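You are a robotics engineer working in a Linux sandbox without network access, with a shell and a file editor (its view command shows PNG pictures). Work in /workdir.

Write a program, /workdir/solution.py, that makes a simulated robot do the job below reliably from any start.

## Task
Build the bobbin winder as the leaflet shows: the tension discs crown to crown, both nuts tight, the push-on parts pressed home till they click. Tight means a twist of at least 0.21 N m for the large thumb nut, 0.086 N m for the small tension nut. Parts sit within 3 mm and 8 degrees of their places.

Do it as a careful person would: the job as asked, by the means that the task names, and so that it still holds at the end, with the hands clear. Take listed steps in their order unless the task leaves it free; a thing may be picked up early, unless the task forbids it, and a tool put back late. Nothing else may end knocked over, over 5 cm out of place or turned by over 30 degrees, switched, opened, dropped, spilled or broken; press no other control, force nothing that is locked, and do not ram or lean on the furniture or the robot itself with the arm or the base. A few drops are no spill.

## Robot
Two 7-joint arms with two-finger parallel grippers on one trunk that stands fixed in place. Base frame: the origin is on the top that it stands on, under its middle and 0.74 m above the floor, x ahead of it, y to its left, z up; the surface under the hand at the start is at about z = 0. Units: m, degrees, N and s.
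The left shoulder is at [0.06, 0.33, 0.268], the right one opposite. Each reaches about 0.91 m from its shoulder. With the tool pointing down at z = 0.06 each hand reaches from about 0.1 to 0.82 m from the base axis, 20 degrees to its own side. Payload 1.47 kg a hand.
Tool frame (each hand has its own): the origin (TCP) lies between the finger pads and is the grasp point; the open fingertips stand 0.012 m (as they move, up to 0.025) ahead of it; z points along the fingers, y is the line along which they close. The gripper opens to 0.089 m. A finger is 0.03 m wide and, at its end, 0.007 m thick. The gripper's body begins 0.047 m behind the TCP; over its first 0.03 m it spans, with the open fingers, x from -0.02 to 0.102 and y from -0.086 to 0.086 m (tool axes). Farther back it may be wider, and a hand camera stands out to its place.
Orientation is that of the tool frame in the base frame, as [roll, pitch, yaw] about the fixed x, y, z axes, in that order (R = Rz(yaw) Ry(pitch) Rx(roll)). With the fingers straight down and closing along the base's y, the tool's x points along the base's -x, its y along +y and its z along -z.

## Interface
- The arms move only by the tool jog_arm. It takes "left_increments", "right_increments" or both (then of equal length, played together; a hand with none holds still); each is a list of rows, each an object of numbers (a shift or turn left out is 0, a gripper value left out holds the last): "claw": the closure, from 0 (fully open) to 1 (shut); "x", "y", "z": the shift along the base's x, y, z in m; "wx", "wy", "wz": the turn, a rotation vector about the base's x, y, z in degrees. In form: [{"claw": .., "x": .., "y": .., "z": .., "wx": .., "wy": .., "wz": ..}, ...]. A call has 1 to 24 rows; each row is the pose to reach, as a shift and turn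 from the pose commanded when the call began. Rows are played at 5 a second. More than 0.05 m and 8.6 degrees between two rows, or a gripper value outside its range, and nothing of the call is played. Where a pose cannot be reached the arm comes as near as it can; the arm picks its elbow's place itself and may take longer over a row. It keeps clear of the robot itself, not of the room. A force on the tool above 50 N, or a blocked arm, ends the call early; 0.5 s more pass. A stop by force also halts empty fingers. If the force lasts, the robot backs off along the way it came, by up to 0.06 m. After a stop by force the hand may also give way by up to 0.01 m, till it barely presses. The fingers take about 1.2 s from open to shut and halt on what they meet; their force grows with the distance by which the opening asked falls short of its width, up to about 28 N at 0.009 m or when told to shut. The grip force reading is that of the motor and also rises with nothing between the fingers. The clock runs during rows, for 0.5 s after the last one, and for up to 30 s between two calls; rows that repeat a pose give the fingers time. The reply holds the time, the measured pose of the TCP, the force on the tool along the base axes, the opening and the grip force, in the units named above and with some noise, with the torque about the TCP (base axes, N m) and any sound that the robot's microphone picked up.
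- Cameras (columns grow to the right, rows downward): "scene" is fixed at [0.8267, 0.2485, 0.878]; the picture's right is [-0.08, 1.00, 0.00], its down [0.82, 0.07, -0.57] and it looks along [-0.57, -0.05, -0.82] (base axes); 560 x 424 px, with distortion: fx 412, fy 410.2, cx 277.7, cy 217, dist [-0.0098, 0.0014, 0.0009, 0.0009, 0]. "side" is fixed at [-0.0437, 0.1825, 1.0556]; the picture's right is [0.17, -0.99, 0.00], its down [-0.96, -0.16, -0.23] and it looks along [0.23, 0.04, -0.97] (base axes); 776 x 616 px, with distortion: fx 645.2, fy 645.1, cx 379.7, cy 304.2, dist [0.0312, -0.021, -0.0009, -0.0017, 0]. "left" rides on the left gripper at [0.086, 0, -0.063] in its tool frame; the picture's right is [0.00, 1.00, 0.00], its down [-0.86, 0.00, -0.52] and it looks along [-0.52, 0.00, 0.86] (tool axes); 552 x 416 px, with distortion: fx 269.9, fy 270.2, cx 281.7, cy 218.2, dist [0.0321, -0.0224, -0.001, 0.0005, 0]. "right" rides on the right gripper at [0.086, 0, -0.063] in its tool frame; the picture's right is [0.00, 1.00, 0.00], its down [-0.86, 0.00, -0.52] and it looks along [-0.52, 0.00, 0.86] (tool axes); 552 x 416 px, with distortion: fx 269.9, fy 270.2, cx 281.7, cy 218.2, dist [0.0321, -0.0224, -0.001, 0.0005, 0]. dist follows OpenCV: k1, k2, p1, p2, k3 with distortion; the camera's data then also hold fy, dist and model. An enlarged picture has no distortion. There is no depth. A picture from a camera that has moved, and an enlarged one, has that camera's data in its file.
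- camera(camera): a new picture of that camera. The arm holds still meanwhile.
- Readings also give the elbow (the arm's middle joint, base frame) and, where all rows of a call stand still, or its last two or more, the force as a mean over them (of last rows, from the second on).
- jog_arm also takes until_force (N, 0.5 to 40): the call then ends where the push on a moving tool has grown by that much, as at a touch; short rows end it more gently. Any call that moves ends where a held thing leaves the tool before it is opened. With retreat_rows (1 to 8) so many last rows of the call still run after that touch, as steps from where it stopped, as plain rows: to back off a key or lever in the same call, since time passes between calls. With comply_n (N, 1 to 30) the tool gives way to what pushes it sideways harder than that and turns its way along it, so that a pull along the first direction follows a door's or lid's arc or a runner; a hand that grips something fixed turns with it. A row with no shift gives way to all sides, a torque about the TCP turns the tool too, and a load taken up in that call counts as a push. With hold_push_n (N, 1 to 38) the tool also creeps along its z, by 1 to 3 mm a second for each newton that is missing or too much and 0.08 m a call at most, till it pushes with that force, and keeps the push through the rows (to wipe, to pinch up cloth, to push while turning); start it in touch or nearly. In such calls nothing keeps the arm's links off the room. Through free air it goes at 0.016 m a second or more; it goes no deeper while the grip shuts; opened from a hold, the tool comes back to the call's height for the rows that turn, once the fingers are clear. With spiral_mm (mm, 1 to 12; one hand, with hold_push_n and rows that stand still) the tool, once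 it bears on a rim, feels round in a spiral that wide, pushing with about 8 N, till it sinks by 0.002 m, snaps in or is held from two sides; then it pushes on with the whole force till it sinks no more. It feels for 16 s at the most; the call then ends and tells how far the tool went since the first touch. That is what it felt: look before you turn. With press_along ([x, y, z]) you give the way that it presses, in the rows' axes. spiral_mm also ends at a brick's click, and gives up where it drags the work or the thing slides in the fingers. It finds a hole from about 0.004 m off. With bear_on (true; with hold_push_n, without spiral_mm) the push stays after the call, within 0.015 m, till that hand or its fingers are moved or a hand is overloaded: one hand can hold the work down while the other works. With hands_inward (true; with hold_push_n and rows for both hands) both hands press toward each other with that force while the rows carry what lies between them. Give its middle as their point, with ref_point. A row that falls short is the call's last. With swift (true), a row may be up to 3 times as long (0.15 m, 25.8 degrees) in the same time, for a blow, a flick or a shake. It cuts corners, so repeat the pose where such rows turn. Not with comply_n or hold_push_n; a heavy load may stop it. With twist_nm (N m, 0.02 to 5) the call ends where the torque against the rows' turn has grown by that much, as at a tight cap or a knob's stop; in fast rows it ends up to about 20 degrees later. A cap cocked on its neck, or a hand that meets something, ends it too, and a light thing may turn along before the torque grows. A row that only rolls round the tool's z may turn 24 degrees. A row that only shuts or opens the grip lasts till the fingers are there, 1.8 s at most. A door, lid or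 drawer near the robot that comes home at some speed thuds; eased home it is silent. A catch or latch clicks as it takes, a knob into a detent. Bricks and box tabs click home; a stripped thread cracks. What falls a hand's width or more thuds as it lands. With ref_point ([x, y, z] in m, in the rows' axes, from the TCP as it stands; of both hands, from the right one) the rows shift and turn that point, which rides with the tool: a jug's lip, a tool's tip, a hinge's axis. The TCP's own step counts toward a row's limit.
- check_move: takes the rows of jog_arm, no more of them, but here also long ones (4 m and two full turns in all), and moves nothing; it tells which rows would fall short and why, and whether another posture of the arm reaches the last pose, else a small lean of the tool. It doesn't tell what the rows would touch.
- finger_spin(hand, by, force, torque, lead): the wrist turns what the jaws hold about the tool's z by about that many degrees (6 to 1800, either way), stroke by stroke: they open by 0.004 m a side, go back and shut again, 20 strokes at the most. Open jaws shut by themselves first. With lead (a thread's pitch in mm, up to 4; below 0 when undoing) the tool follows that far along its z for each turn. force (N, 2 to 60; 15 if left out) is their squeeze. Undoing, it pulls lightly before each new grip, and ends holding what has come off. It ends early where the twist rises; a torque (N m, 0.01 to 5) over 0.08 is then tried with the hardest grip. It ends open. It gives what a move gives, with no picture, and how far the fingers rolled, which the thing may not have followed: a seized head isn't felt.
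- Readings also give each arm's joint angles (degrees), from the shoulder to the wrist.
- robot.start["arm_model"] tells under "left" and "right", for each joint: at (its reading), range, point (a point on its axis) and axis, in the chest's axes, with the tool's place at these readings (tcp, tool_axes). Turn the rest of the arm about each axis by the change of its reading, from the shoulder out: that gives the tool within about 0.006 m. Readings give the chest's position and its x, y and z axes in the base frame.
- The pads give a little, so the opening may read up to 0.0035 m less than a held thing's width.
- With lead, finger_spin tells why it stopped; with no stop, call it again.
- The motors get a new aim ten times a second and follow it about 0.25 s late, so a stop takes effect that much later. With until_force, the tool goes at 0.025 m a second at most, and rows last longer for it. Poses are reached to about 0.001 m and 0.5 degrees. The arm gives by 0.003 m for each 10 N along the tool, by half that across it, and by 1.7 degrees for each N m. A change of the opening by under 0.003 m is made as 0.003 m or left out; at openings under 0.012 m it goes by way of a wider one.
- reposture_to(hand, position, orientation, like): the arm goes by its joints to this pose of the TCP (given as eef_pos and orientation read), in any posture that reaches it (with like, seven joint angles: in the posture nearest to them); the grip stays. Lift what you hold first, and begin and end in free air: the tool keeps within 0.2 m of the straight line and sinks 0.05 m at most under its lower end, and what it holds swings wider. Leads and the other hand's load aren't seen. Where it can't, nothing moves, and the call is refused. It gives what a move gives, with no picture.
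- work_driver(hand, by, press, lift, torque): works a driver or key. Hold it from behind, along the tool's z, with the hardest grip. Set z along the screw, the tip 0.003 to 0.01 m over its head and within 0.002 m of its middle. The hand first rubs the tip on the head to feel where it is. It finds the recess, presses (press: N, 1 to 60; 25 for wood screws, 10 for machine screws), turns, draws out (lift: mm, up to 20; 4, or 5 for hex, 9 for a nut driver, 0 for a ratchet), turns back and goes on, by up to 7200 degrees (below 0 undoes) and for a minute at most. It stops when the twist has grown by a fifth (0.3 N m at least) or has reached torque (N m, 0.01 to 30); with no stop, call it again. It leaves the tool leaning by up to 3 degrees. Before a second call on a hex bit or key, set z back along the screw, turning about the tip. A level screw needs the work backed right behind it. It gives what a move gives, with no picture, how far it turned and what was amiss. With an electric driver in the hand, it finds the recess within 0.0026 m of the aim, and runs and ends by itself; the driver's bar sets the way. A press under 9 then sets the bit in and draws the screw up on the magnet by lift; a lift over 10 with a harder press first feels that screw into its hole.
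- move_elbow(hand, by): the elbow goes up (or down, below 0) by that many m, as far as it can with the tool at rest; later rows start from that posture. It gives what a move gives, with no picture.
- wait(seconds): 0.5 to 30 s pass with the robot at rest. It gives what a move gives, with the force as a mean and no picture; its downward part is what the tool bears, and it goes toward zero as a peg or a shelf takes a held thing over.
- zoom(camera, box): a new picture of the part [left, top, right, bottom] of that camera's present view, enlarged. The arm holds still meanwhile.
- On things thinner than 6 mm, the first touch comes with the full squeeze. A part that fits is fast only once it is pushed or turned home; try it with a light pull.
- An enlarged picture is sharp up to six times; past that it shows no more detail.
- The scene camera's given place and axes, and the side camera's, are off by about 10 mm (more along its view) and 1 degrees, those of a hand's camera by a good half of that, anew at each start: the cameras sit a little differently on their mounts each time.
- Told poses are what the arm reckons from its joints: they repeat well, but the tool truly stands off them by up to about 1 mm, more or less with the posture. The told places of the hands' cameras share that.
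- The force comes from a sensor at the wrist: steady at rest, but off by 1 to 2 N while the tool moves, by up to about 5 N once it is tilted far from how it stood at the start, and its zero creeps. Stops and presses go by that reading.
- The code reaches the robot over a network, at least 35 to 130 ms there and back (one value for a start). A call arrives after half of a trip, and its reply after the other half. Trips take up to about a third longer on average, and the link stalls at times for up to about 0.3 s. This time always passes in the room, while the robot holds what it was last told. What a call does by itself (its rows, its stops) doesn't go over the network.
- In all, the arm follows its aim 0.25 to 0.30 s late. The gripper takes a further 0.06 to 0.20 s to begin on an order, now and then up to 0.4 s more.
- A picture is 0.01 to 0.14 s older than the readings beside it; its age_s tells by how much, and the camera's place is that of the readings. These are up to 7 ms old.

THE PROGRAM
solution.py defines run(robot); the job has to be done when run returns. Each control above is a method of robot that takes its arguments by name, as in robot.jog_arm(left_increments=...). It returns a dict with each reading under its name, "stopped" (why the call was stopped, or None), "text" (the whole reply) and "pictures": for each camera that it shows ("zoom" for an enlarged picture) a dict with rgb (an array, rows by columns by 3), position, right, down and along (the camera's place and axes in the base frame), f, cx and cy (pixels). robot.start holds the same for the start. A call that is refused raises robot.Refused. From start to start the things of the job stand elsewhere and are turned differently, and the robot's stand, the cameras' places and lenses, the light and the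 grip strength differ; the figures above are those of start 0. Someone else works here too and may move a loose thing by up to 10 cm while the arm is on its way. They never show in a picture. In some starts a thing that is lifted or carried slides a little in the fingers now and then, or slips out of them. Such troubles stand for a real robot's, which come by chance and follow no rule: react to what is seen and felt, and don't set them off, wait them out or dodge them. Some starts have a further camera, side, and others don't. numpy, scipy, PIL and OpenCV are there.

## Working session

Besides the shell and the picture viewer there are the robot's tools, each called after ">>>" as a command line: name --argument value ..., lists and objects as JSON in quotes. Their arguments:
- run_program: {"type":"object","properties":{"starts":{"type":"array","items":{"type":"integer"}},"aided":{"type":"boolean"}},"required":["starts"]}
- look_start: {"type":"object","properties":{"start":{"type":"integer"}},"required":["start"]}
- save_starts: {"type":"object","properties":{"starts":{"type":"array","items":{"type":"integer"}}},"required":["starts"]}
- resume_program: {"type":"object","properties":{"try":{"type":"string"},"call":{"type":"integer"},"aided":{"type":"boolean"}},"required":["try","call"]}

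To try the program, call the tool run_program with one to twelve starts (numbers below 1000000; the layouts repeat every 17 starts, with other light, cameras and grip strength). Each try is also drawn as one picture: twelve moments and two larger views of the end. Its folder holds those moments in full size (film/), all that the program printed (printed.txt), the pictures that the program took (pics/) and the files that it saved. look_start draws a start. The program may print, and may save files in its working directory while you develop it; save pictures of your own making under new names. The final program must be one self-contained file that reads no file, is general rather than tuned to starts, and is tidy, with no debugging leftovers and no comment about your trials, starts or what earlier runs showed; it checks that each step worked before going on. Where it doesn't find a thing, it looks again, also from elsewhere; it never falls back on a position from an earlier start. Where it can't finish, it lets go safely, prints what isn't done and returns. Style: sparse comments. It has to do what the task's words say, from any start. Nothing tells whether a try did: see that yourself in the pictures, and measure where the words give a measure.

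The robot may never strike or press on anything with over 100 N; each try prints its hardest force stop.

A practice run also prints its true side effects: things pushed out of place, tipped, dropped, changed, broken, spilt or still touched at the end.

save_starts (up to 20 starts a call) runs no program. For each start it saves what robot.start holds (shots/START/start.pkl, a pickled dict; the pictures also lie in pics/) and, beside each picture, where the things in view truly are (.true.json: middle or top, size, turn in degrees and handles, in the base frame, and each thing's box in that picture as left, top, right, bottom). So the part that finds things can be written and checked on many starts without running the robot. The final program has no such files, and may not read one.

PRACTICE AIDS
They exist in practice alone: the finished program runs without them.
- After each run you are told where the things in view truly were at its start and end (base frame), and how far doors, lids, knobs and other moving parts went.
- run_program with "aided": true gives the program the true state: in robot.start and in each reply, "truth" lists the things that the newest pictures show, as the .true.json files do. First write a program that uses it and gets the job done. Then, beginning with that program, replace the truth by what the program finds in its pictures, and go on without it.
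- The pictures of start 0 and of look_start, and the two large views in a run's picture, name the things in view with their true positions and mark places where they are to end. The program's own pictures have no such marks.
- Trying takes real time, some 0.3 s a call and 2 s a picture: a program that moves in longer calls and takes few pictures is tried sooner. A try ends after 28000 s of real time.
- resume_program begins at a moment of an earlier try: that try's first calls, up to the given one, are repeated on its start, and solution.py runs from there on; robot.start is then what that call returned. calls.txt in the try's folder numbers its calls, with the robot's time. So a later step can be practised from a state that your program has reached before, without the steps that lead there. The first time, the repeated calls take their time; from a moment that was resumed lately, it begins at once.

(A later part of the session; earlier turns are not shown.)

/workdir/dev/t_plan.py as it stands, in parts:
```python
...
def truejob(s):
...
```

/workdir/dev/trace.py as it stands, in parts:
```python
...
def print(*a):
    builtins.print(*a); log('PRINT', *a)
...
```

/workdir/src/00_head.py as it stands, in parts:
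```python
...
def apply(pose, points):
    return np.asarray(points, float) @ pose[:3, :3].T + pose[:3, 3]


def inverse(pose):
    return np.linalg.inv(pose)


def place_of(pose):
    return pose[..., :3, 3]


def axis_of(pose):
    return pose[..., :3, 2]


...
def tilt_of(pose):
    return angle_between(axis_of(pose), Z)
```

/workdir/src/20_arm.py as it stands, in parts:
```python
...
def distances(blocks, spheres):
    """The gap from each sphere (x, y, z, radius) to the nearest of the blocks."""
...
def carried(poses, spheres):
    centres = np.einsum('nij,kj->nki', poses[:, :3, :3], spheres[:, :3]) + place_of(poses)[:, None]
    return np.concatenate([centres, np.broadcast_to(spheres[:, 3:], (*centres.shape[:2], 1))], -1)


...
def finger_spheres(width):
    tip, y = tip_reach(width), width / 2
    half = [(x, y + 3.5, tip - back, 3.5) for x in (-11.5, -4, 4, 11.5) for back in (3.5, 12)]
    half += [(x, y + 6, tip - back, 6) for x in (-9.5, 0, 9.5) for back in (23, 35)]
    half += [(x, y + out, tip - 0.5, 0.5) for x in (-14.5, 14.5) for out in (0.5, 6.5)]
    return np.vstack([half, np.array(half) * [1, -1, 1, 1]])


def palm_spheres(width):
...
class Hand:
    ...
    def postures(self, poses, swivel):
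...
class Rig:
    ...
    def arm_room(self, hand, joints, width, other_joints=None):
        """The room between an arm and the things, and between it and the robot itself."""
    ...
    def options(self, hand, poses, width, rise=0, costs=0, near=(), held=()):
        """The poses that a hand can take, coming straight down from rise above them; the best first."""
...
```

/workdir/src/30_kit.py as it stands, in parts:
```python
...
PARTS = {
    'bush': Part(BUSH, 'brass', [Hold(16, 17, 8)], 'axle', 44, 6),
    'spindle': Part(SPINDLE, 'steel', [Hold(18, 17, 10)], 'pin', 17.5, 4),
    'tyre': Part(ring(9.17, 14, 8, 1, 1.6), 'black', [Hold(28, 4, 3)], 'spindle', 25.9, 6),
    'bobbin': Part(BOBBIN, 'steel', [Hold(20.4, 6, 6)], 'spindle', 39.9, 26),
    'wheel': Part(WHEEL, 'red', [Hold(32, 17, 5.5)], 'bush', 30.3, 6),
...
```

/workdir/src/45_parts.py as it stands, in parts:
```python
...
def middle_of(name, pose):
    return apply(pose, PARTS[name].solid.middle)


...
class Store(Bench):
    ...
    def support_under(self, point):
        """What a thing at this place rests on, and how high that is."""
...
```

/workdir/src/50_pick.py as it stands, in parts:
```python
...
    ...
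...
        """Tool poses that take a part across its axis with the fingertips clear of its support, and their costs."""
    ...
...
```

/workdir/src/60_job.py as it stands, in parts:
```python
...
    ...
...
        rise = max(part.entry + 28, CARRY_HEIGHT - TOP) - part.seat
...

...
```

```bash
        A wanted part is also looked for right next to the things that are known."""
        hand, view = self.look(self.ready_hands(), point, 340, 300, yaw_costs=yaw_costs)
        if view is None:
            return None
        if self.board is None or view.shows(place_of(self.board), -60):
            self.find_board(view)
        for guesses in list(self.sightings):
            name = max(guesses, key=lambda name: guesses[name].score)
            if (self.in_view(view, where(guesses)[None])[0]
                    and view.support(PARTS[name].solid, guesses[name].pose, slack=2)[0] < 0.3):
                self.forget(where(guesses), 1)
        closer = None
        for spot in self.spots(view):
            pixel = view.project(spot)
            new = self.taken(np.linspace(view.on_level(pixel, 0), view.on_level(pixel, 90), 40)) > 3
            if new or (wanted and not self.sure_of(wanted) and norm(spot - point) < 120):
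                if closer is None or norm(closer.project(spot) - closer.size / 2) > 60 + 50 * (not new):
                    closer = self.zoom(hand, spot, 80)
                guesses = self.recognise(closer, spot, self.unbuilt() if new else [wanted], any_stance)
                if new or (guesses and self.taken(where(guesses)[None]) > 1):
                    self.note(guesses)
        return view

    def search(self, names, around, any_stance=False):
        """Looks over the bench, outward from a point, till these parts are found."""
        grid = np.mgrid[-480:481:20, -340:301:20, 8:9].reshape(3, -1).T
        unseen = apply(self.room, grid)
        unseen = unseen[self.on_bench(unseen)]
        for _ in range(16):
            if all(self.sure_of(name) for name in names) or not len(unseen):
                break
            worth = np.exp(-(norm(unseen - around) / 150) ** 1.5)
            apart = norm(unseen[:, None] - unseen)
            point = unseen[(np.exp(-(apart / 120) ** 2) @ worth).argmax()]
            view = self.scan(point, any_stance)
            seen = norm(unseen - point) < (70 if view is None else 30)
            unseen = unseen[~(seen if view is None else seen | self.in_view(view, unseen))]

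    def find(self, name):
        """Looks for a part where it was last seen, from several sides, and then all over the bench."""
        around, crowding = self.last_seen.get(name, place_of(self.board if self.board is not None else self.plate)), 0
        around = np.r_[around[:2], 8]
        for count in range(4):
            if count == 2:
                self.search([name], around, True)
            if self.sure_of(name):
                return
            view = self.scan(around, True, name if count else None, crowding)
            if view is not None:
                crowding = crowding + 5 * np.cos(np.radians(YAWS - heading(view.eye - around)) / 2) ** 4
        if name not in self.loose:
            raise Impasse(f'the {name} was not found')

    def survey(self):
        hand = self.find_plate()
        self.find_leaflet(hand)
        for each in (hand, self.other(hand)):
            self.calibrate(each)
        if not self.ready_hands():
            raise Impasse('neither hand camera could be lined up with the base plate')
        self.set_plate(self.ready_hands()[0].plate)
        self.scan(apply(self.plate, (PLATE.half[0] + 100, 0, 0)), False)
        self.search(PARTS, place_of(self.plate))
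        self.things['unseen'] = [box(frame(), (-900, -900, 0), (900, 900, 56))]

    def inspect(self, hand, name):
        """Measures a loose part from close by."""
        solid, spot = PARTS[name].solid, middle_of(name, self.loose[name].pose)
        view = self.zoom(hand, spot, 22 + 1.1 * size_of(name))
        guesses = self.recognise(view, spot, self.unbuilt(), name in self.last_seen or tilt_of(self.loose[name].pose) > 30)
        self.forget(spot, 14)
        self.note(guesses)
        if name not in guesses or self.loose.get(name) is not guesses[name] or guesses[name].score < 0.7 * SURE:
            self.last_seen[name] = spot
            raise Trouble(f'the {name} is not where it was')
        pose, resting = self.put_down(view, name, guesses[name].pose)
        if resting:
            x = fit(lambda x: [(view, solid, swung(name, pose, x))], np.zeros(6), [1, 1, 0.02, 0.02, 0.02, 4], [0.7, 0.4, 0.3])
            pose = swung(name, pose, x)
        guesses[name] = guesses[name]._replace(pose=self.turned_to_pin(view, pose) if name == 'wheel' else pose)
        self.sort_out()

    def turned_to_pin(self, view, pose):
        """The wheel's pose, turned about its axis to where the picture shows the crank pin."""
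        def pin(angle):
            return bodies_of('wheel', pose @ frame(turn=angle * Z))[1]

        wheel = [(WHEEL, pose)]
        angle = max(np.arange(0, 360, 1.5), key=lambda angle: np.prod(view.support(*pin(angle), wheel, 0.7)))
        angle = fit(lambda x: [(view, *pin(x[0]))], [angle], [2], [1.2, 0.7], wheel)[0]
        #L log('   crank', angle, view.support(*pin(angle), wheel, 0.4))
        return pose @ frame(turn=angle * Z)
E
cat > src/50_pick.py <<'E'


# ---------------------------------------------------------------- taking and putting down

CARRY_HEIGHT = 68
LEANS = (0, 15, -15, 30, -30, 45, -45, 55, -55, 63, -63, 70, -70)

# A held part is to come down by rise to any of the poses, and may be let go above it by any of the lifts.
Goal = namedtuple('Goal', 'poses rise lifts leans')


def squared(pose):
    """The same axis and foot, with x in the upright plane through the axis."""
    return frame(place_of(pose), heading(axis_of(pose)) * Z) @ frame(turn=tilt_of(pose) * Y)


def reversed_pose(name, pose):
    return pose @ frame(PARTS[name].solid.height * Z, 180 * X)


def spun(pose):
    return np.array([pose @ frame(turn=spin * Z) for spin in YAWS])


def standing(solid, tilt):
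    """A body tilted like this, with its middle over the origin and its lowest point on the level."""
    pose = frame(turn=tilt * Y) @ frame(-solid.middle)
    return raised(pose, -apply(pose, solid.outline @ [X, Z])[:, 2].min())


class Picker(Store):
    """Takes loose parts so that they can be brought to a goal, by way of the bench if need be."""

    def grasps(self, name, pose, hold, leans):
        """Tool poses that take a part across its axis with the fingertips clear of its support, and their costs."""
        contact, skin = apply(pose, hold.height * Z), apply(pose, skin_of(PARTS[name].solid)[:, :3])
        headroom = contact[2] - self.support_under(middle_of(name, pose))[1] - 0.7
        tools, costs = [], []
        for yaw in YAWS:
            square = squared(pose) @ downward(yaw)
            plumb = 5 * round(np.degrees(np.arctan2(-square[2, 0], -square[2, 2])) / 5)
            for tilt in {0, *(plumb + lean for lean in leans)}:
                tool = square @ frame(turn=tilt * Y)
                lean, roll, down = -tool[2, :3]
                room = headroom - abs(roll) * (hold.width / 2 + 7)
                least = np.clip(FINGER_HALF_WIDTH - min(room, hold.depth + 12 * abs(lean)) / (2 * abs(lean) + 1e-6), 0, 10)
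                for aside in {np.sign(lean) * least, -10 * np.sign(tilt), 10 * np.sign(tilt)} if down > 0.3 > abs(roll) else ():
                    depth = min(hold.depth, (room - FINGER_HALF_WIDTH * abs(lean) + aside * lean) / down)
                    at = moved(tool, contact - apply(tool, (aside, 0, tip_reach(hold.width) - depth)))
                    x, y, z = apply(inverse(at), skin).T
                    wider = (abs(y) > hold.width / 2 + 0.5) & (abs(x) < FINGER_HALF_WIDTH + 1) & (z < tip_reach(hold.width) + 0.5)
                    if depth > min(2.5, headroom - 0.3) and not wider.any():
                        tools.append(at)
                        costs.append(abs(tilt) / 25 + 2 * lean ** 2 + 12 * abs(roll) + 4 / max(depth, 1) + abs(aside) / 8)
        return tools, costs

    def place_options(self, hand, name, grip, width, goal):
        """Ways to bring a part, gripped like this, to a goal; each is tagged with the part's pose and the lift."""
        tools, held = goal.poses @ inverse(grip), (name, 'unseen')
        lifts = np.full(len(tools), np.inf)
        for lift in goal.lifts:
            index = np.flatnonzero(lifts == np.inf)
            room = np.minimum(*(self.hand_room(raised(tools[index], lift), width + more, held=held) for more in (1.5, 7)))
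            lifts[index[room > 0.7]] = lift
        index = np.flatnonzero(lifts < np.inf)
        poses, tools, lifts = goal.poses[index], tools[index], lifts[index]
        return [option._replace(tag=(poses[option.tag], lifts[option.tag])) for option in self.options(
            hand, raised(tools, lifts), width + 7, goal.rise - lifts, 0.3 * lifts, held=held)]

    def plan(self, name, pose, goal):
        """Ways to take a part from which it can be brought to a goal; each is tagged with the part's pose and the hold."""
        part, plans, onward, cheapest = PARTS[name], [], {}, np.inf
        near = (name, self.support_under(middle_of(name, pose))[0])
        rise = max(CARRY_HEIGHT, part.solid.height * abs(pose[2, 2]) + 25 - part.holds[0].height + part.holds[0].depth)
        for leans in ((), goal.leans)[:1 + bool(goal.leans)]:
            picks = []
            for way_up in [pose, reversed_pose(name, pose)] if name in REVERSIBLE else [pose]:
                for hold in part.holds[:None if leans else 1]:
                    tools, costs = self.grasps(name, way_up, hold, leans)
                    picks += [pick._replace(tag=(way_up, hold), cost=pick.cost + 0.5 * (hand is not self.busy))
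                              for hand in self.ready_hands()
                              for pick in self.options(hand, tools, hold.width + 11, rise, costs, near, ('unseen',))]
            for pick in sorted(picks, key=lambda pick: pick.cost):
                if pick.cost > cheapest + 1:
                    break
                grip = inverse(pick.pose) @ pick.tag[0]
                key = (pick.hand.side, *np.round(np.r_[place_of(grip) / 2, 12 * grip[:3, 0 if name == 'wheel' else 2]]))
                if key not in onward:
                    onward[key] = self.place_options(pick.hand, name, grip, pick.tag[1].width, goal)[:1]
                for place in onward[key]:
                    plans.append(pick._replace(cost=pick.cost + place.cost))
                    cheapest = min(cheapest, plans[-1].cost)
            if cheapest < 13:
                break
        return sorted(plans, key=lambda plan: plan.cost)

    def pick(self, name, goal):
        """Takes a loose part; returns the hand, or None if no grasp leads to the goal."""
        for count in range(4):
            option = self.reach(self.plan(name, self.loose[name].pose, goal))
            if option is None:
                return None
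            hand, (planned, hold) = option.hand, option.tag
            self.set_jaws(hand, hold.width + 11)
            self.inspect(hand, name)
            pose = self.loose[name].pose
            pose = reversed_pose(name, pose) if name in REVERSIBLE and axis_of(pose) @ axis_of(planned) < 0 else pose
            before, after = (apply(each, hold.height * Z) for each in (planned, pose))
            turn = turn_between(planned, pose) if name == 'wheel' else np.degrees(np.cross(axis_of(planned), axis_of(pose)))
            #L log('PICK', name, hand.side, 'cost %.1f' % option.cost, 'lean %.0f' % (180 - tilt_of(option.pose)), 'off', after - before, turn, 'grip', place_of(inverse(option.pose) @ planned))
            if axis_of(pose) @ axis_of(planned) > 0 and max(norm(after - before) / 3, abs(after - before)[2], norm(turn) / 4) < 1 + count / 3:
                self.grasp(hand, name, pose, hold, frame(after, turn) @ frame(-before) @ option.pose)
                return hand
        raise Trouble(f'the {name} could not be measured')

    def grasp(self, hand, name, pose, hold, target):
        tips = apply(target, finger_spheres(hold.width)[-4:, :3])[:, 2].min() - 0.5
        top = apply(pose, skin_of(PARTS[name].solid)[:, :3])[:, 2].max()
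        advance = (tip_reach(hold.width) - tip_reach(hand.width)) * -target[2, 2]
        close_to_support = tips < self.support_under(middle_of(name, pose))[1] + 1.5
        self.jog(hand, raised(target, max(top + 8 - tips, 10)))
        if (self.jog(hand, raised(target, 3), step=4, until_force=4)
                or self.jog(hand, raised(target, -(advance + 2) * close_to_support), step=1, until_force=3)):
            self.jog(hand, raised(hand.aim, advance + 0.4))
        elif close_to_support:
            self.jog(hand, target)
        if hand.pose[2, 3] < target[2, 3] + 2.5:
            self.jog(hand, hand.aim, 0, dwell=2)
        self.forget(middle_of(name, pose), 5)
        self.last_seen[name] = middle_of(name, pose)
        if not hold.width - 4 < hand.width < hold.width + 2:
            raise Trouble(f'the fingers missed the {name}')
        grip = inverse(hand.pose) @ pose
        contact = apply(grip, hold.height * Z)
        square = np.degrees(np.cross(axis_of(grip), unit(axis_of(grip) * [1, 0, 1])))
        hand.held, hand.held_width = name, hand.width
        self.set_grip(hand, frame(contact * [1, 0, 1], square) @ frame(-contact) @ grip)
        self.sort_out()
        self.measure_grip(hand, resting=True)
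        self.jog(hand, raised(hand.aim, 6), step=3)
        self.withdraw(hand)

    def set_grip(self, hand, grip):
        hand.grip, hand.load = grip, carried(grip[None], skin_of(PARTS[hand.held].solid))[0]

    def measure_grip(self, hand, resting=False):
        """Sees how the part sits between the fingers; tells whether it has slid.

        One picture hardly tells a shift along the fingers from one across them. While the part still rests its depth
        is known, and what a free fit makes of it then is taken off the later ones."""
        name, solid = hand.held, PARTS[hand.held].solid
        view = self.zoom(hand, middle_of(name, hand.pose @ hand.grip), 22 + size_of(name))

        def bodies(x):
            return [(view, *body) for body in bodies_of(name, view.tool @ swung(name, hand.grip, x))]

        def share(x, slack=0.25):
            return view.support(*bodies(x)[0][1:], slack=slack)[0]

        reaches, depth_free = [2, 1.2, 0.7, 0.4, 0.3], [3, 0.5, 3, 0.7, 6, 2]
        firm = fit(bodies, np.zeros(6), [1.5, 0.5, 0.15, 0.7, 3, 2], reaches)
        free = fit(bodies, firm, depth_free, reaches[2:])
        if not resting:
            rough = max(((x, 0, z, 0, tilt, 0) for x in np.arange(-7.5, 8, 1.5) for z in (-4, 0, 4) for tilt in range(-18, 19, 9)),
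                        key=lambda x: share(x, 0.9))
            other = fit(bodies, rough, depth_free, reaches)
            free = other if share(other) > share(free) + 0.08 else free
        slid = not resting and (abs(free - hand.misread)[[0, 2, 4]] > [1.5, 0.9, 3]).any()
        #L log('GRIP', name, 'rest' if resting else 'SLID' if slid else '', 'firm', firm, '%.2f' % share(firm), 'free', free - hand.misread, '%.2f' % share(free)); truth_grip(hand)
        if resting:
            hand.misread = (free - firm) * [1, 0, 1, 0, 1, 0]
        self.set_grip(hand, swung(name, hand.grip, free - hand.misread if slid else firm))
        return slid

    def let_go(self, hand, width):
        hand.empty()
        self.set_jaws(hand, width + 8)
        self.withdraw(hand)

    def free_spot(self):
        """A place on the bench with room round it, within easy reach of the hands."""
        grid = apply(self.room, np.mgrid[-400:401:20, -280:141:20, 0:1].reshape(3, -1).T)
        room = distances(self.blocks(('bench', 'unseen')), np.c_[raised(frame(), 6)[:3, 3] + grid, np.zeros(len(grid))])
        stretch = np.mean([((norm(grid - hand.foot) - 420) / 160) ** 2 for hand in self.ready_hands()], 0)
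        return grid[(12 * np.exp(-room / 35) + stretch + norm(grid - place_of(self.plate)) / 300).argmin()]

    def rests(self, name):
        """Poses in which a part may be let go on a free spot, grouped by tilt, the more upright first."""
        solid, spot = PARTS[name].solid, self.free_spot()
        tilts = [tilt_of(stance) for stance in solid.stances]
        if tilts[0] < 1:
            tipping = np.degrees(np.arctan2(solid.outline[solid.outline[:, 1] < 0.1, 0].max(), solid.middle[2]))
            tilts += [share * tipping for share in (0.4, 0.8) if tipping > 40]
        return [[frame(spot, yaw * Z) @ standing(solid, tilt) for yaw in YAWS[::3][:None if tilt > 1 else 1]]
                for tilt in sorted(tilts)]

    def bench_goal(self, poses):
        return Goal(np.concatenate([spun(pose) for pose in poses]), CARRY_HEIGHT, (0, 2, 4), LEANS)

    def set_down(self, hand, goals):
        """Puts the held part on the bench, at the first of the goals that the hand can get to."""
        name = hand.held
        for goal in goals:
            option = self.reach(self.place_options(hand, name, hand.grip, hand.held_width, goal))
            if option is not None:
                self.jog(hand, raised(option.pose, 8))
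                self.jog(hand, raised(option.pose, -1.5 * (option.tag[1] == 0)), step=1.5, until_force=3)
                self.last_seen[name] = middle_of(name, hand.pose @ hand.grip)
                return self.let_go(hand, hand.width + 4)
        raise Impasse(f'the {name} can be neither put on nor put down')

    def rearrange(self, name, goal):
        """Moves a part to a free spot, more upright than it is or at least so that it can go to its goal."""
        tilt = tilt_of(self.loose[name].pose)
        tilt = min(tilt, 180 - tilt) if name in REVERSIBLE else tilt
        for poses in self.rests(name):
            if tilt_of(poses[0]) > tilt - 20:
                poses = [pose for pose in poses if tilt_of(pose) < tilt + 35 and self.plan(name, pose, goal)]
            hand = self.pick(name, self.bench_goal(poses)) if poses else None
            if hand is not None:
                #L log('REARRANGE', name, tilt, '->', tilt_of(poses[0]), place_of(poses[0]))
                return self.set_down(hand, [self.bench_goal(each) for each in (poses, *self.rests(name))])
        raise Trouble(f'the {name} is out of reach')

    def fetch(self, name, goal):
        """Gets a part into a hand so that it can go to its goal, and returns the hand."""
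        for count in range(5):
            if not self.sure_of(name):
                self.find(name)
            hand = self.pick(name, goal)
            if hand is not None:
                return hand
            if count == 0:
                hand, _ = self.look(self.ready_hands(), middle_of(name, self.loose[name].pose), 170, 200, skip=(name,))
                if hand is not None:
                    self.inspect(hand, name)
            else:
                self.rearrange(name, goal)
        raise Trouble(f'the {name} is out of reach')
E
git --version >/dev/null 2>&1; rm src/50_job.py; cat > src/60_job.py <<'E'


# ---------------------------------------------------------------- building

class Job(Picker):
    """Puts the parts on, one after the other."""

    def __init__(self, robot):
        super().__init__(robot)
        self.fast, self.misses = set(), 0

    def host_of(self, name):
        """The body that a part goes onto, with its pose on the plate."""
        host = PARTS[name].host
        if host == 'crank pin':
            return bodies_of('wheel', self.built['wheel'])[1]
        return (FIXTURES[host], on_plate(np.eye(4), host)) if host in FIXTURES else (PARTS[host].solid, self.built[host])

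    def home(self, name):
        """A part's place on the plate."""
        host = self.host_of(name)[1]
        return host @ frame((PARTS[name].seat - host[2, 3]) * Z)

    def assembly(self, hand):
        parts = [body for name, pose in self.built.items() for body in bodies_of(name, hand.plate @ pose)]
        return plate_bodies(hand.plate)[1:] + parts

    def goal_of(self, name):
        part, home = PARTS[name], self.plate @ self.home(name)
        rise = max(part.entry + 28, CARRY_HEIGHT - TOP) - part.seat
        lifts = (0,) if name in NUTS else np.arange(0, min(part.entry - part.seat - 4, 37), 2)
        return Goal(home[None] if name == 'wheel' else spun(home), rise, lifts, () if name in NUTS else LEANS)

    def measure_home(self, hand, name):
        """Sees where the part in the hand has to go: by its host, or else by all that stands round it."""
        part, home, (solid, host) = PARTS[name], hand.plate @ self.home(name), self.host_of(name)
        host, tip = hand.plate @ host, apply(home, (part.entry - part.seat - 6 * (solid is not HOLE)) * Z)
        view = self.zoom(hand, tip, 34)
        held = bodies_of(name, view.tool @ hand.grip)
        others = [body for body in self.assembly(hand) if not np.allclose(body[1], host)] + held

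        def host_at(x):
            if part.host == 'spool pin':
                return shifted(host, np.r_[0, 0, 0, np.degrees([-x[1], x[0], 0]) / solid.height])
            return moved(host, (*x, 0))

        x = fit(lambda x: [(view, solid, host_at(x))], [0, 0], [1.5, 1.5], [2, 1.2, 0.7, 0.4, 0.3], others)
        share, length = view.support(solid, host_at(x), others)
        #L log('HOME', name, x, '%.2f %.0f' % (share, length))
        if share > 0.45 and length > 15:
            return host_at(x) @ inverse(host) @ home
        view = self.zoom(hand, tip, 140)
        bodies = self.assembly(hand)
        x = fit(lambda x: [(view, solid, moved(pose, x)) for solid, pose in bodies], np.zeros(3), [1, 1, 0.4], [1.5, 1, 0.7], held)
        #L log('HOME wide', x)
        return moved(home, x)

    def tool_for(self, hand, pose):
        """The tool's pose that brings the held part to a pose with the least turn."""
        now = hand.aim @ hand.grip
        if hand.held != 'wheel':
            pose = frame(place_of(pose), np.degrees(np.cross(axis_of(now), axis_of(pose)))) @ moved(now, -place_of(now))
        return pose @ inverse(hand.grip)

    def carry(self, hand, name):
        """Brings the held part over its host; returns how far above its seat the fingers have to let it go."""
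        for _ in range(3):
            option = self.reach(self.place_options(hand, name, hand.grip, hand.held_width, self.goal_of(name)))
            if option is None:
                break
            if not self.measure_grip(hand):
                return option.tag[1]
        self.set_down(hand, map(self.bench_goal, self.rests(name)))
        raise Trouble(f'the {name} cannot be put on as it was held')

    def put_on(self, hand, name):
        part, lift = PARTS[name], self.carry(hand, name)
        entry, snaps = part.entry - part.seat, self.snaps
        home = moved(self.measure_home(hand, name), apply(frame(turn=137 * self.misses * Z), 1.1 * bool(self.misses) * X))
        target = self.tool_for(hand, home)
        pushed = name in PUSH_ON and lift == 0

        def limit(height):
            if name in NUTS:
                return 7
            return 15 if height > entry - 1.2 else 38 if pushed else 30 if height > 1.5 else 5

        floor = entry - 4 if name in NUTS else lift if lift else -14 if name == 'spool pin' else -2.5
        self.jog(hand, moved(target, (entry + 6) * axis_of(home)))
        height = self.ease(hand, target, home, floor, limit, 3, entry - 3)
        #L log('EASED', name, 'h %.2f' % height, 'entry', entry, 'lift', lift, 'snaps', self.snaps - snaps)
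        if height > entry - (0.7 if name in NUTS else 3):
            self.misses += 1
            raise Trouble(f'the {name} would not go on')
        self.built[name] = self.home(name)
        if self.snaps > snaps:
            self.fast.add(name)
        if name in NUTS:
            self.screw_down(hand, name)
        self.let_go(hand, hand.width)
        self.sort_out()

    def screw_down(self, hand, name):
        """Spins a nut down its thread, then turns it on with the hardest grip while feeling the twist."""
        pitch, least = NUTS[name]
        hand.empty()
        for _ in range(5):
            reply = self.call('finger_spin', hand=hand.side, by=1800, force=15, torque=1.3 * least, lead=pitch)
            hand.aim = hand.pose
            if reply['stopped'] or hand.pose[2, 3] < self.tool_height(hand, name, 0) - 3:
                break
        if not self.can_jog(hand, hand.aim @ frame(turn=45 * Z)):
            self.jog(hand, hand.aim @ frame(turn=-45 * Z))
        self.call('wait', seconds=1)
        rest, twists = hand.torque[2], [0]
        self.jog(hand, hand.aim, 0, dwell=2)
        while len(twists) < 20 and max(twists) < 1.45 * least:
            self.jog(hand, hand.aim @ frame(turn=2.2 * Z), dwell=2)
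            twists.append(hand.torque[2] - rest)
        #L log('TWISTS', name, np.array(twists), 'over seat %.1f' % (hand.pose[2, 3] - self.tool_height(hand, name, 0)))
        if max(twists) > 1.2 * least:
            self.fast.add(name)

    def tool_height(self, hand, name, gap):
        """The height of a hand that holds a part from above, this far over its seat."""
        hold = PARTS[name].holds[0]
        return (hand.plate @ self.home(name))[2, 3] + gap + hold.height - hold.depth + tip_reach(hold.width)

    def stand_over(self, name, tips, width, rise):
        """Brings a hand over a part on its host; returns it and its pose with the fingertips that far above the seat."""
        options = []
        for hand in self.ready_hands():
            at = apply(hand.plate @ self.home(name), tips * Z) + tip_reach(width) * Z
            options += self.options(hand, [moved(downward(yaw), at) for yaw in YAWS], width, rise, hand is not self.busy,
                                    near=(name, PARTS[name].host), held=('unseen',))
        option = self.reach(sorted(options, key=lambda option: option.cost))
        if option is None:
            raise Trouble(f'no hand gets over the {name}')
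        self.set_jaws(option.hand, width)
        return option.hand, option.pose

    def press(self, name, gap):
        """Presses a part home from above with the fingertips."""
        solid, snaps = PARTS[name].solid, self.snaps
        bore = solid.outline[:, 0].min()
        hand, target = self.stand_over(name, solid.height, bore + min(bore + 2, solid.radius - 2) if bore else 0, gap + 45)
        self.jog(hand, raised(target, gap + 7))
        tips = frame(apply(target, tip_reach(hand.width) * Z))
        height = self.ease(hand, target, tips, -3, lambda height: 40 if name in PUSH_ON else 30 if height > 1.5 else 8, 0, gap + 2)
        #L log('PRESSED', name, 'h %.2f' % height, 'snaps', self.snaps - snaps)
        if self.snaps > snaps:
            self.fast.add(name)
        self.withdraw(hand)
        self.set_jaws(hand, 2 * solid.radius + 10)

    def screw_again(self, name, gap):
        hold = PARTS[name].holds[0]
        hand, target = self.stand_over(name, gap + hold.height - hold.depth, hold.width + 8, 45)
        if self.jog(hand, target, step=4, until_force=4):
            raise Trouble(f'the fingers do not get round the {name}')
        self.screw_down(hand, name)
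        self.let_go(hand, hand.width)

    def seen_on_host(self, hand, view, name):
        """The pose on its host that suits a picture of the part best, as a change from its place, and how well."""
        part, home = PARTS[name], hand.plate @ self.home(name)
        others = [(solid, pose) for solid, pose in self.assembly(hand) if solid is not part.solid]

        def share(x, slack=0.6):
            return view.support(part.solid, shifted(home, np.array(x, float)), others, slack)[0]

        def fitted(starts):
            x = fit(lambda x: [(view, part.solid, shifted(home, x))], max(starts, key=share), [0.4, 0.4, 1, 3, 3, 1],
                    [1.2, 0.7, 0.4], others)
            return x, share(x, 0.25)

        tilts = np.arange(-6, 6.1, 1.2) if name == 'spool pin' else [0]
        x, score = fitted([(0, 0, z, a, b, 0) for z in (0, 1) for a in tilts for b in tilts])
        if score < 0.6:
            tilts = (-12, 0, 12) if part.solid.height < part.solid.radius else [0]
            higher = fitted([(*z * axis_of(home), a, b, 0) for z in np.arange(1, part.entry - part.seat + 2)
                             for a in tilts for b in tilts])
            x, score = higher if higher[1] > score + 0.12 else (x, score)
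        #L log('CHECK', name, x, '%.2f' % score)
        return x, score

    def check_seat(self, name):
        """Sees how far a part stands above its seat, from other sides if need be."""
        part, hand, crowding = PARTS[name], self.busy, 0
        span, way = 22 + 1.1 * size_of(name), part.entry - part.seat
        middle = middle_of(name, self.plate @ self.home(name))
        near = norm((place_of(hand.pose) - middle)[:2]) < 40 and hand.pose[2, 3] < middle[2] + 150
        for count in range(0 if near else 1, 4):
            if count == 0:
                view = self.zoom(hand, middle, span)
            else:
                hand, view = self.look(self.ready_hands(), middle + way / 2 * Z, 150 + way, span + way,
                                       yaw_costs=crowding, skip=(name, part.host))
                if view is None:
                    break
            crowding = crowding + 5 * np.cos(np.radians(YAWS - heading(view.eye - middle)) / 2) ** 4
            x, score = self.seen_on_host(hand, view, name)
            if score > 0.5:
                if name == 'spool pin':
                    self.built[name] = inverse(hand.plate) @ shifted(hand.plate @ self.home(name), x * [0, 0, 0, 1, 1, 0])
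                return x[2]
        del self.built[name]
        self.fast.discard(name)
        self.last_seen[name] = middle
        self.sort_out()
        raise Trouble(f'the {name} is not in its place')

    def secure(self, name):
        """Tells whether a part is home and fast, and works at it if it is not."""
        gap = self.check_seat(name)
        if gap < 2.5 and name in self.fast or gap < 1.5 and name not in (*PUSH_ON, *NUTS):
            return True
        (self.screw_again if name in NUTS else self.press)(name, gap)
        return False

    def find_crank(self):
        centre = apply(self.plate @ self.built['wheel'], 15 * Z)
        hand, view = self.look(self.ready_hands(), centre, 200, 135, skip=('axle', *self.built))
        if view is None:
            raise Trouble('the crank pin cannot be seen')
        self.built['wheel'] = inverse(hand.plate) @ self.turned_to_pin(view, hand.plate @ self.built['wheel'])
        self.sort_out()

    def back_off(self, name):
        """Clears the hand after a mishap; a part that was lost over its host may have fallen onto it."""
        hand = self.busy
        if hand.held:
            return self.withdraw(hand)
        self.let_go(hand, max(hand.width, PARTS[name].holds[-1].width + 3))

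    def build(self, name):
        """Keeps at a part till it is seen to be home."""
        self.misses, trouble = 0, f'the {name} does not come home'
        for _ in range(12):
            try:
                if name in self.built:
                    if self.secure(name):
                        return
                    continue
                if not self.busy.held:
                    if name == 'knob':
                        self.find_crank()
                    self.fetch(name, self.goal_of(name))
                try:
                    self.put_on(self.busy, name)
                except Trouble:
                    if not self.busy.held and norm((self.last_seen[name] - place_of(self.plate @ self.home(name)))[:2]) < 25:
                        self.built[name] = self.home(name)
                    raise
            except Trouble as mishap:
                trouble = str(mishap)
                #L print('MISHAP', TR['t'], trouble)
                self.back_off(name)
        raise Impasse(trouble)

    def leave(self):
        """Puts down whatever is still held and takes the hands up."""
        for hand in self.hands:
            if hand.held:
                self.withdraw(hand)
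                self.set_down(hand, map(self.bench_goal, self.rests(hand.held)))
        if self.built:
            self.look([self.busy], apply(self.plate, 30 * Z), 340, 260, skip=PARTS)


def run(robot):
    job, done = Job(robot), []
    #L TR['job'] = job
    try:
        job.survey()
        #L log('LOOSE', {n: round(g.score) for n, g in job.loose.items()})
        for name in PARTS:
            #L TR['tag'] = name; log('=====', name, TR['t'], time.process_time())
            job.build(name)
            done.append(name)
        print('The bobbin winder is built.')
    except (Trouble, Impasse) as reason:
        print(f'Stopped: {reason}. Not done:', ', '.join(name for name in PARTS if name not in done))
    try:
        job.leave()
    except (Trouble, Impasse) as reason:
        print(f'The hands could not be cleared: {reason}.')
E
python3 - <<'E'
s=open('/workdir/dev/trace.py').read()
s=s.replace("TR['t'] = r.get('t', TR['t']); TR['last'] = r","TR['t'] = r.get('t', TR['t']); TR['last'] = r; TR['n'] += 1")
s=s.replace("except self.robot.Refused as e:","except Trouble as e:")
s=s.replace("""log(f"  [{TR['t']:.1f}] {control}\"""","""log(f"  [{TR['t']:.1f}] {control}\"""")
s=s.replace("'left joints', 'right joints', 'stopped in row'","'left joints', 'right joints', 'stopped'")
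s=s.replace("def dump(job):","""def truth_grip(hand):
    for t in TR['last'].get('truth', []):
        c = 1000 * np.array(t['centre'])
        m = apply(hand.pose @ hand.grip, PARTS[hand.held].solid.height / 2 * Z)
        if norm(c - m) < 12: log('   truth-est (tool axes)', t['name'], (c - m) @ hand.pose[:3, :3], t['tilt'], round(tilt_of(hand.pose @ hand.grip)))
_run0 = run
def run(robot):
    try:
        _run0(robot)
    finally:
        print('t', TR['t'], 'cpu', round(time.process_time())); dump(TR['job'])
def dump(job):""")
s=s.replace("'built', 'start_shape')","'built', 'start_shape', 'fast', 'last_seen')")
s=s.replace("pic=TR['pic'],","pic=TR['pic'], call=TR['n'],")
open('/workdir/dev/trace.py','w').write(s)
E
./build.sh dev/trace.py; cat > dev/t_plan.py <<'E'
from rv import *
import sys
def truejob(s):
    o=pickle.load(open(f'/workdir/dev/data/{s}.pkl','rb')); o['start']=shot(s); o['state'].pop('loose',0); j=mkjob(o,Job)
    for h in j.hands:
        if h.plate is None: h.plate=j.plate
    for s2,i,rec in REC:
        if s2==s and rec: j.note({r[0]:Guess(r[1],r[2],r[5]) for r in rec})
    for n,t in truths(o).items():
        if n not in j.loose and t['tilt']==0: j.note({n:Guess(50,1,frame((*(1000*np.array(t['centre'][:2])),0)))})
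    for g in j.sightings:
        for n in g:
            p=g[n].pose
            if p[2,2]>0.97:
                lv=min((0,4,12,20),key=lambda z:abs(z-p[2,3])); g[n]=g[n]._replace(pose=frame((*p[:2,3],lv)))
    j.sort_out()
    j.things['unseen'] = [box(frame(), (-900, -900, 0), (900, 900, 56))]
    return j
def describe(j,n,pl,goal):
    if not pl: return f'{n[:7]}:NONE'
    p=pl[0]; pose,hold=p.tag; grip=inverse(p.pose)@pose; q=j.place_options(p.hand,n,grip,hold.width,goal)[0]; j.busy=p.hand
    lift=q.tag[1]; a,b=np.degrees(np.arcsin(-p.pose[2,0])),np.degrees(np.arcsin(-q.pose[2,0]))
    return f'{n[:7]}:{p.hand.side[0]}{p.cost:.0f}'+(f'/t{a:.0f},{b:.0f}' if abs(a)+abs(b)>1 else '')+(f'/+{lift:.0f}' if lift>.5 else '')
def put(j,n):
    if n in j.loose: j.forget(middle_of(n,j.loose[n].pose),5)
    j.built[n]=j.home(n); j.sort_out()
REC=pickle.load(open('/workdir/dev/rec0.pkl','rb'))+pickle.load(open('/workdir/dev/rec1.pkl','rb'))
if __name__=='__main__':
  for s in map(int,sys.argv[1:]):
    j=truejob(s); out=[]; t0=time.process_time()
    for n in PARTS:
        g=j.goal_of(n); out.append(describe(j,n,j.plan(n,j.loose[n].pose,g),g)); put(j,n)
    print(s,' '.join(out),round(time.process_time()-t0),flush=True)
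E
cd dev; (python3 t_plan.py 0 1 2 3 4 5 6 7 8 > /tmp/a.txt 2>&1 &  python3 t_plan.py 9 10 11 12 13 14 15 16 > /tmp/b.txt 2>&1; wait); cat /tmp/a.txt /tmp/b.txt
```

```text
1981 solution.py
0 bush:l3 spindle:l2 tyre:l4 bobbin:l2 wheel:l2 washer:l7 large n:r6 knob:l11/t-32,55/+4 lower d:r3 upper d:l5/t15,15 spring:l13/t15,-70 small n:l3 guide p:NONE spool p:l4 felt:l9/+14 spool:l2 stopper:l4 25
1 bush:l3 spindle:l2 tyre:l4 bobbin:l3 wheel:l2 washer:l7 large n:l3 knob:l7/t-47,40 lower d:r3 upper d:l6/t15,15 spring:r6 small n:l3 guide p:l9/t-55,35 spool p:r4 felt:r9/+14 spool:l2 stopper:l4 15
2 bush:l5 spindle:l4 tyre:l4 bobbin:l6/t15,15 wheel:l2 washer:l7 large n:r5 knob:l9/t31,-55 lower d:r3 upper d:l6/t15,15 spring:r5 small n:l4 guide p:NONE spool p:l4 felt:l9/+14 spool:r2 stopper:r4 15
3 bush:l3 spindle:l2 tyre:l4 bobbin:l4 wheel:l2 washer:l7 large n:l3 knob:l9/t32,-55 lower d:l3 upper d:l4 spring:l5 small n:l3 guide p:NONE spool p:l3 felt:l8/+14 spool:l1 stopper:l4 12
4 bush:l7/t30,30 spindle:r3 tyre:r6/t-15,-15 bobbin:l7/t-15,-15 wheel:r4 washer:NONE large n:r9 knob:l10/t-46,40 lower d:r4 upper d:l7/t-24,0 spring:r6 small n:r4 guide p:NONE spool p:r3 felt:r9/+14 spool:r1 stopper:l5 29
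5 bush:l5/t-15,-15 spindle:l2 tyre:l5/t23,-0 bobbin:l2 wheel:l3 washer:l7/t15,15/+4 large n:r3 knob:l8/t32,-55 lower d:l6/t15,15 upper d:r5 spring:l6 small n:l3 guide p:l14/t30,-60 spool p:l3 felt:l9/+14 spool:l2 stopper:l4 18
6 bush:l3 spindle:l2 tyre:l4 bobbin:r5 wheel:l3 washer:l7 large n:r5 knob:l8/t31,-55 lower d:l3 upper d:l4 spring:r5 small n:l4 guide p:NONE spool p:l4 felt:l9/+14 spool:r2 stopper:r4/t20,-0 14
7 bush:l2 spindle:l2 tyre:l3 bobbin:r5 wheel:l3 washer:NONE large n:r3 knob:l8/t31,-55 lower d:l6/t15,15 upper d:l6 spring:l6 small n:r4 guide p:r7/t-55,35 spool p:l4 felt:l9/+14 spool:l1 stopper:l4 15
8 bush:r4 spindle:l2 tyre:l4 bobbin:l3 wheel:l3 washer:l6/t-13,10/+2 large n:l2 knob:l8/t-46,40 lower d:r3 upper d:l6/t15,15 spring:l6 small n:l3 guide p:l10/t-55,35 spool p:r4 felt:r9/+14 spool:r1 stopper:r4 17
9 bush:l2 spindle:l3 tyre:l3 bobbin:l2 wheel:l2 washer:l7 large n:l3 knob:l8/t31,-55 lower d:l3 upper d:l5/t15,15 spring:r5 small n:l3 guide p:NONE spool p:l3 felt:l8/+14 spool:l1 stopper:l3 15
10 bush:l6 spindle:l3 tyre:r4 bobbin:r5 wheel:l5 washer:r8 large n:NONE knob:NONE lower d:r2 upper d:r4 spring:r7/t15,15 small n:l3 guide p:l9/t-45,45 spool p:l4 felt:l9/+14 spool:r2 stopper:r4 17
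11 bush:l5 spindle:l3 tyre:r4 bobbin:l4 wheel:l3 washer:l8 large n:l5 knob:r9/t32,-55 lower d:r2 upper d:r4 spring:r5 small n:r5 guide p:NONE spool p:r3 felt:r9/+14 spool:l2 stopper:l4 14
12 bush:l3 spindle:r3 tyre:l4 bobbin:l7/t-15,-15 wheel:l3 washer:l7 large n:l2 knob:l9/t31,-55 lower d:r3 upper d:l6/t15,15 spring:r7 small n:l4 guide p:l9/t-45,45 spool p:l4 felt:l9/+14 spool:r2 stopper:r5 19
13 bush:r4 spindle:r3 tyre:r4 bobbin:l6/t-15,-15 wheel:l5/t-30,-30 washer:r8 large n:r3 knob:l10/t31,-55 lower d:r3 upper d:r4 spring:r5 small n:r3 guide p:NONE spool p:r3 felt:r9/+14 spool:r1 stopper:r3 23
14 bush:l3 spindle:l2 tyre:l3 bobbin:l2 wheel:l4 washer:l7 large n:r4 knob:l8/t31,-55 lower d:l3 upper d:l5/t15,15 spring:l5 small n:l3 guide p:NONE spool p:l4 felt:l9/+14 spool:l2 stopper:l4 15
15 bush:l3 spindle:r3 tyre:l4 bobbin:l3 wheel:l2 washer:l7 large n:l2 knob:l8/t-46,40 lower d:l4 upper d:l7/t15,15 spring:l5 small n:l3 guide p:l8/t-55,35 spool p:l3 felt:l9/+14 spool:l2 stopper:l4 15
16 bush:l3 spindle:l2 tyre:l4 bobbin:l3 wheel:l2 washer:l7 large n:l3 knob:l10/t-32,55/+4 lower d:r3 upper d:l6/t15,15 spring:l6 small n:l4 guide p:l12/t29,-60 spool p:r4 felt:r9/+14 spool:r2 stopper:r4 17
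```

```bash
cd /workdir/dev && cat > t_plan2.py <<'E'
from t_plan import *
s=int(sys.argv[1]); name=sys.argv[2]
j=truejob(s)
for n in PARTS:
    if n==name: break
    put(j,n)
pose=j.loose[name].pose; part=PARTS[name]; goal=j.goal_of(name)
print('pose',place_of(pose),axis_of(pose),'in room',apply(inverse(j.room),place_of(pose)),axis_of(inverse(j.room)@pose),'leaflet v',place_of(inverse(j.room)@j.leaflet[0]))
def blocker(tool,width,skip):
    sp=carried(tool[None],np.vstack([finger_spheres(width),palm_spheres(width)]))
    d={n:distances(b,sp).min() for n,b in j.things.items() if n not in skip}
    n=min(d,key=d.get); return f'{n} {d[n]:.1f}'
near=(name,j.support_under(middle_of(name,pose))[0])
for hold in part.holds:
  tools,costs=j.grasps(name,pose,hold,goal.leans if len(sys.argv)<4 else ()); seen=set()
  for t,c in zip(tools,costs):
    grip=inverse(t)@pose; rel=tilt_of(grip)
    if rel<105 or c>9: continue
    key=tuple(np.round(np.r_[place_of(grip),20*grip[:3,2]]).astype(int).tolist())
    picks=[j.options(h,[t],hold.width+11,68,c,near,('unseen',))[:1] for h in j.hands]
    if (key,tuple(map(bool,picks))) in seen: continue
    seen.add((key,tuple(map(bool,picks))))
    print(key,'lean %.0f c%.1f'%(180-tilt_of(t),c),blocker(t,hold.width+11,(*near,'unseen')),[[round(p.cost,1) for p in q] for q in picks],'place',[[(round(o.cost,1),int(o.tag[1])) for o in j.place_options(h,name,grip,hold.width,goal)[:1]] for h in j.hands])
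if len(sys.argv)>3:
  grip=inverse(tools[0])@pose
  for p in goal.poses[::2]:
    t=p@inverse(grip); r=[]
    for h in j.hands:
      for sw in (0,-.7,.7):
        q,ok=h.postures(t[None],sw); r.append((int(ok[0]),*np.round(j.arm_room(h,q,30))[:,0].astype(int).tolist()))
    print(blocker(t,hold.width+7,(name,'unseen')),r)
E
python3 t_plan2.py 3 "guide post" | cut -c1-170; python3 t_plan2.py 7 washer x | head -5; python3 t_plan2.py 10 "large nut" x
```

```text
pose [438.68 -46.24   7.05] [ 0.96  0.28 -0.  ] in room [245.54 125.52   7.05] [-0.28  0.96 -0.  ] leaflet v [-37. 216.   0.]
(-10, 0, 50, 11, 0, -16) lean 55 c5.0 leaflet -47.5 [[], []] place [[(np.float64(0.7), 0)], [(np.float64(1.2), 0)]]
(-31, 0, 31, 19, 0, -5) lean 15 c4.7 leaflet -21.4 [[], []] place [[], []]
(-24, 0, 29, 19, 0, -5) lean 15 c5.2 leaflet -19.3 [[], []] place [[], []]
(-15, 0, 46, 14, 0, -14) lean 45 c5.1 leaflet -30.2 [[], []] place [[(np.float64(1.2), 0)], [(np.float64(1.6), 0)]]
(-2, 0, 53, 7, 0, -19) lean 70 c4.7 leaflet -55.4 [[], []] place [[(np.float64(0.4), 0)], [(np.float64(0.9), 0)]]
(-6, 0, 52, 9, 0, -18) lean 63 c4.9 leaflet -53.3 [[], []] place [[(np.float64(0.5), 0)], [(np.float64(1.0), 0)]]
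(-22, 0, 39, 17, 0, -10) lean 30 c5.1 leaflet -23.7 [[], []] place [[(np.float64(2.5), 0)], [(np.float64(2.5), 0)]]
(-20, 0, 38, 17, 0, -10) lean 30 c5.1 leaflet -23.3 [[], []] place [[(np.float64(3.1), 0)], [(np.float64(3.1), 0)]]
(22, 0, 39, -17, 0, -10) lean 30 c5.1 leaflet -2.3 [[], []] place [[], []]
(20, 0, 38, -17, 0, -10) lean 30 c5.1 leaflet -1.0 [[], []] place [[], []]
(6, 0, 52, -9, 0, -18) lean 63 c4.9 leaflet -53.3 [[], []] place [[(np.float64(0.6), 0)], [(np.float64(1.0), 0)]]
(2, 0, 53, -7, 0, -19) lean 70 c4.7 leaflet -55.4 [[], []] place [[(np.float64(0.5), 0)], [(np.float64(0.9), 0)]]
(15, 0, 46, -14, 0, -14) lean 45 c5.1 leaflet -30.2 [[], []] place [[(np.float64(1.7), 0)], [(np.float64(2.6), 0)]]
(31, 0, 31, -19, 0, -5) lean 15 c4.7 leaflet 21.5 [[np.float64(5.7)], [np.float64(5.7)]] place [[], []]
(24, 0, 29, -19, 0, -5) lean 15 c5.2 leaflet 28.0 [[np.float64(6.1)], [np.float64(6.0)]] place [[], []]
(10, 0, 50, -11, 0, -16) lean 55 c5.0 leaflet -47.5 [[], []] place [[(np.float64(1.0), 0)], [(np.float64(1.2), 0)]]
pose [ 94.8  -12.45  12.  ] [0. 0. 1.] in room [192.11 -39.77  12.  ] [0. 0. 1.] leaflet v [ 27.63 207.55   0.  ]
(0, 0, 26, 0, 0, -20) lean 0 c4.0 mast -4.1 [[], []] place [[(np.float64(1.8), 0)], [(np.float64(2.1), 0)]]
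wheel 4.1 [(1, 90, 100), (1, 90, 101), (1, 90, 70), (1, 90, 196), (0, 90, 196), (1, 56, 196)]
wheel 4.1 [(1, 90, 100), (1, 90, 101), (1, 90, 70), (1, 90, 200), (1, 90, 200), (0, 56, 200)]
wheel 4.1 [(1, 90, 100), (1, 90, 101), (1, 90, 70), (1, 90, 201), (1, 90, 202), (1, 56, 202)]
pose [162.52 450.67   0.  ] [0. 0. 1.] in room [-251.31 -100.81    0.  ] [0. 0. 1.] leaflet v [-115.25  216.04    0.  ]
(0, 0, 29, 0, 0, -20) lean 0 c0.8 knob 45.9 [[], []] place [[(np.float64(2.5), 0)], [(np.float64(2.0), 0)]]
washer 8.3 [(0, 90, 49), (1, 90, 51), (1, 90, 22), (1, 90, 102), (1, 82, 102), (0, 90, 102)]
washer 8.3 [(0, 90, 49), (1, 90, 51), (1, 90, 22), (1, 90, 115), (1, 82, 115), (1, 90, 115)]
washer 8.3 [(0, 90, 49), (1, 90, 51), (1, 90, 22), (1, 90, 103), (1, 82, 103), (1, 90, 103)]
washer 8.3 [(0, 90, 49), (1, 90, 51), (1, 90, 22), (1, 90, 103), (1, 82, 103), (1, 90, 103)]
washer 8.3 [(0, 90, 49), (1, 90, 51), (1, 90, 22), (1, 90, 115), (1, 82, 115), (1, 90, 115)]
washer 8.3 [(0, 90, 49), (1, 90, 51), (1, 90, 22), (1, 90, 101), (1, 82, 101), (1, 90, 101)]
washer 8.3 [(0, 90, 49), (1, 90, 51), (1, 90, 22), (1, 90, 102), (1, 82, 102), (1, 90, 102)]
washer 8.3 [(0, 90, 49), (1, 90, 51), (1, 90, 22), (1, 90, 86), (1, 82, 86), (1, 90, 86)]
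washer 8.3 [(0, 90, 49), (1, 90, 51), (1, 90, 22), (1, 90, 53), (1, 82, 53), (1, 90, 53)]
washer 8.3 [(0, 90, 49), (1, 90, 51), (0, 90, 22), (1, 90, 56), (1, 82, 56), (1, 90, 56)]
washer 8.3 [(0, 90, 49), (1, 90, 51), (1, 90, 22), (1, 90, 91), (1, 82, 91), (1, 90, 91)]
washer 8.3 [(0, 90, 49), (1, 90, 51), (1, 90, 22), (1, 90, 101), (0, 82, 101), (1, 90, 101)]
```

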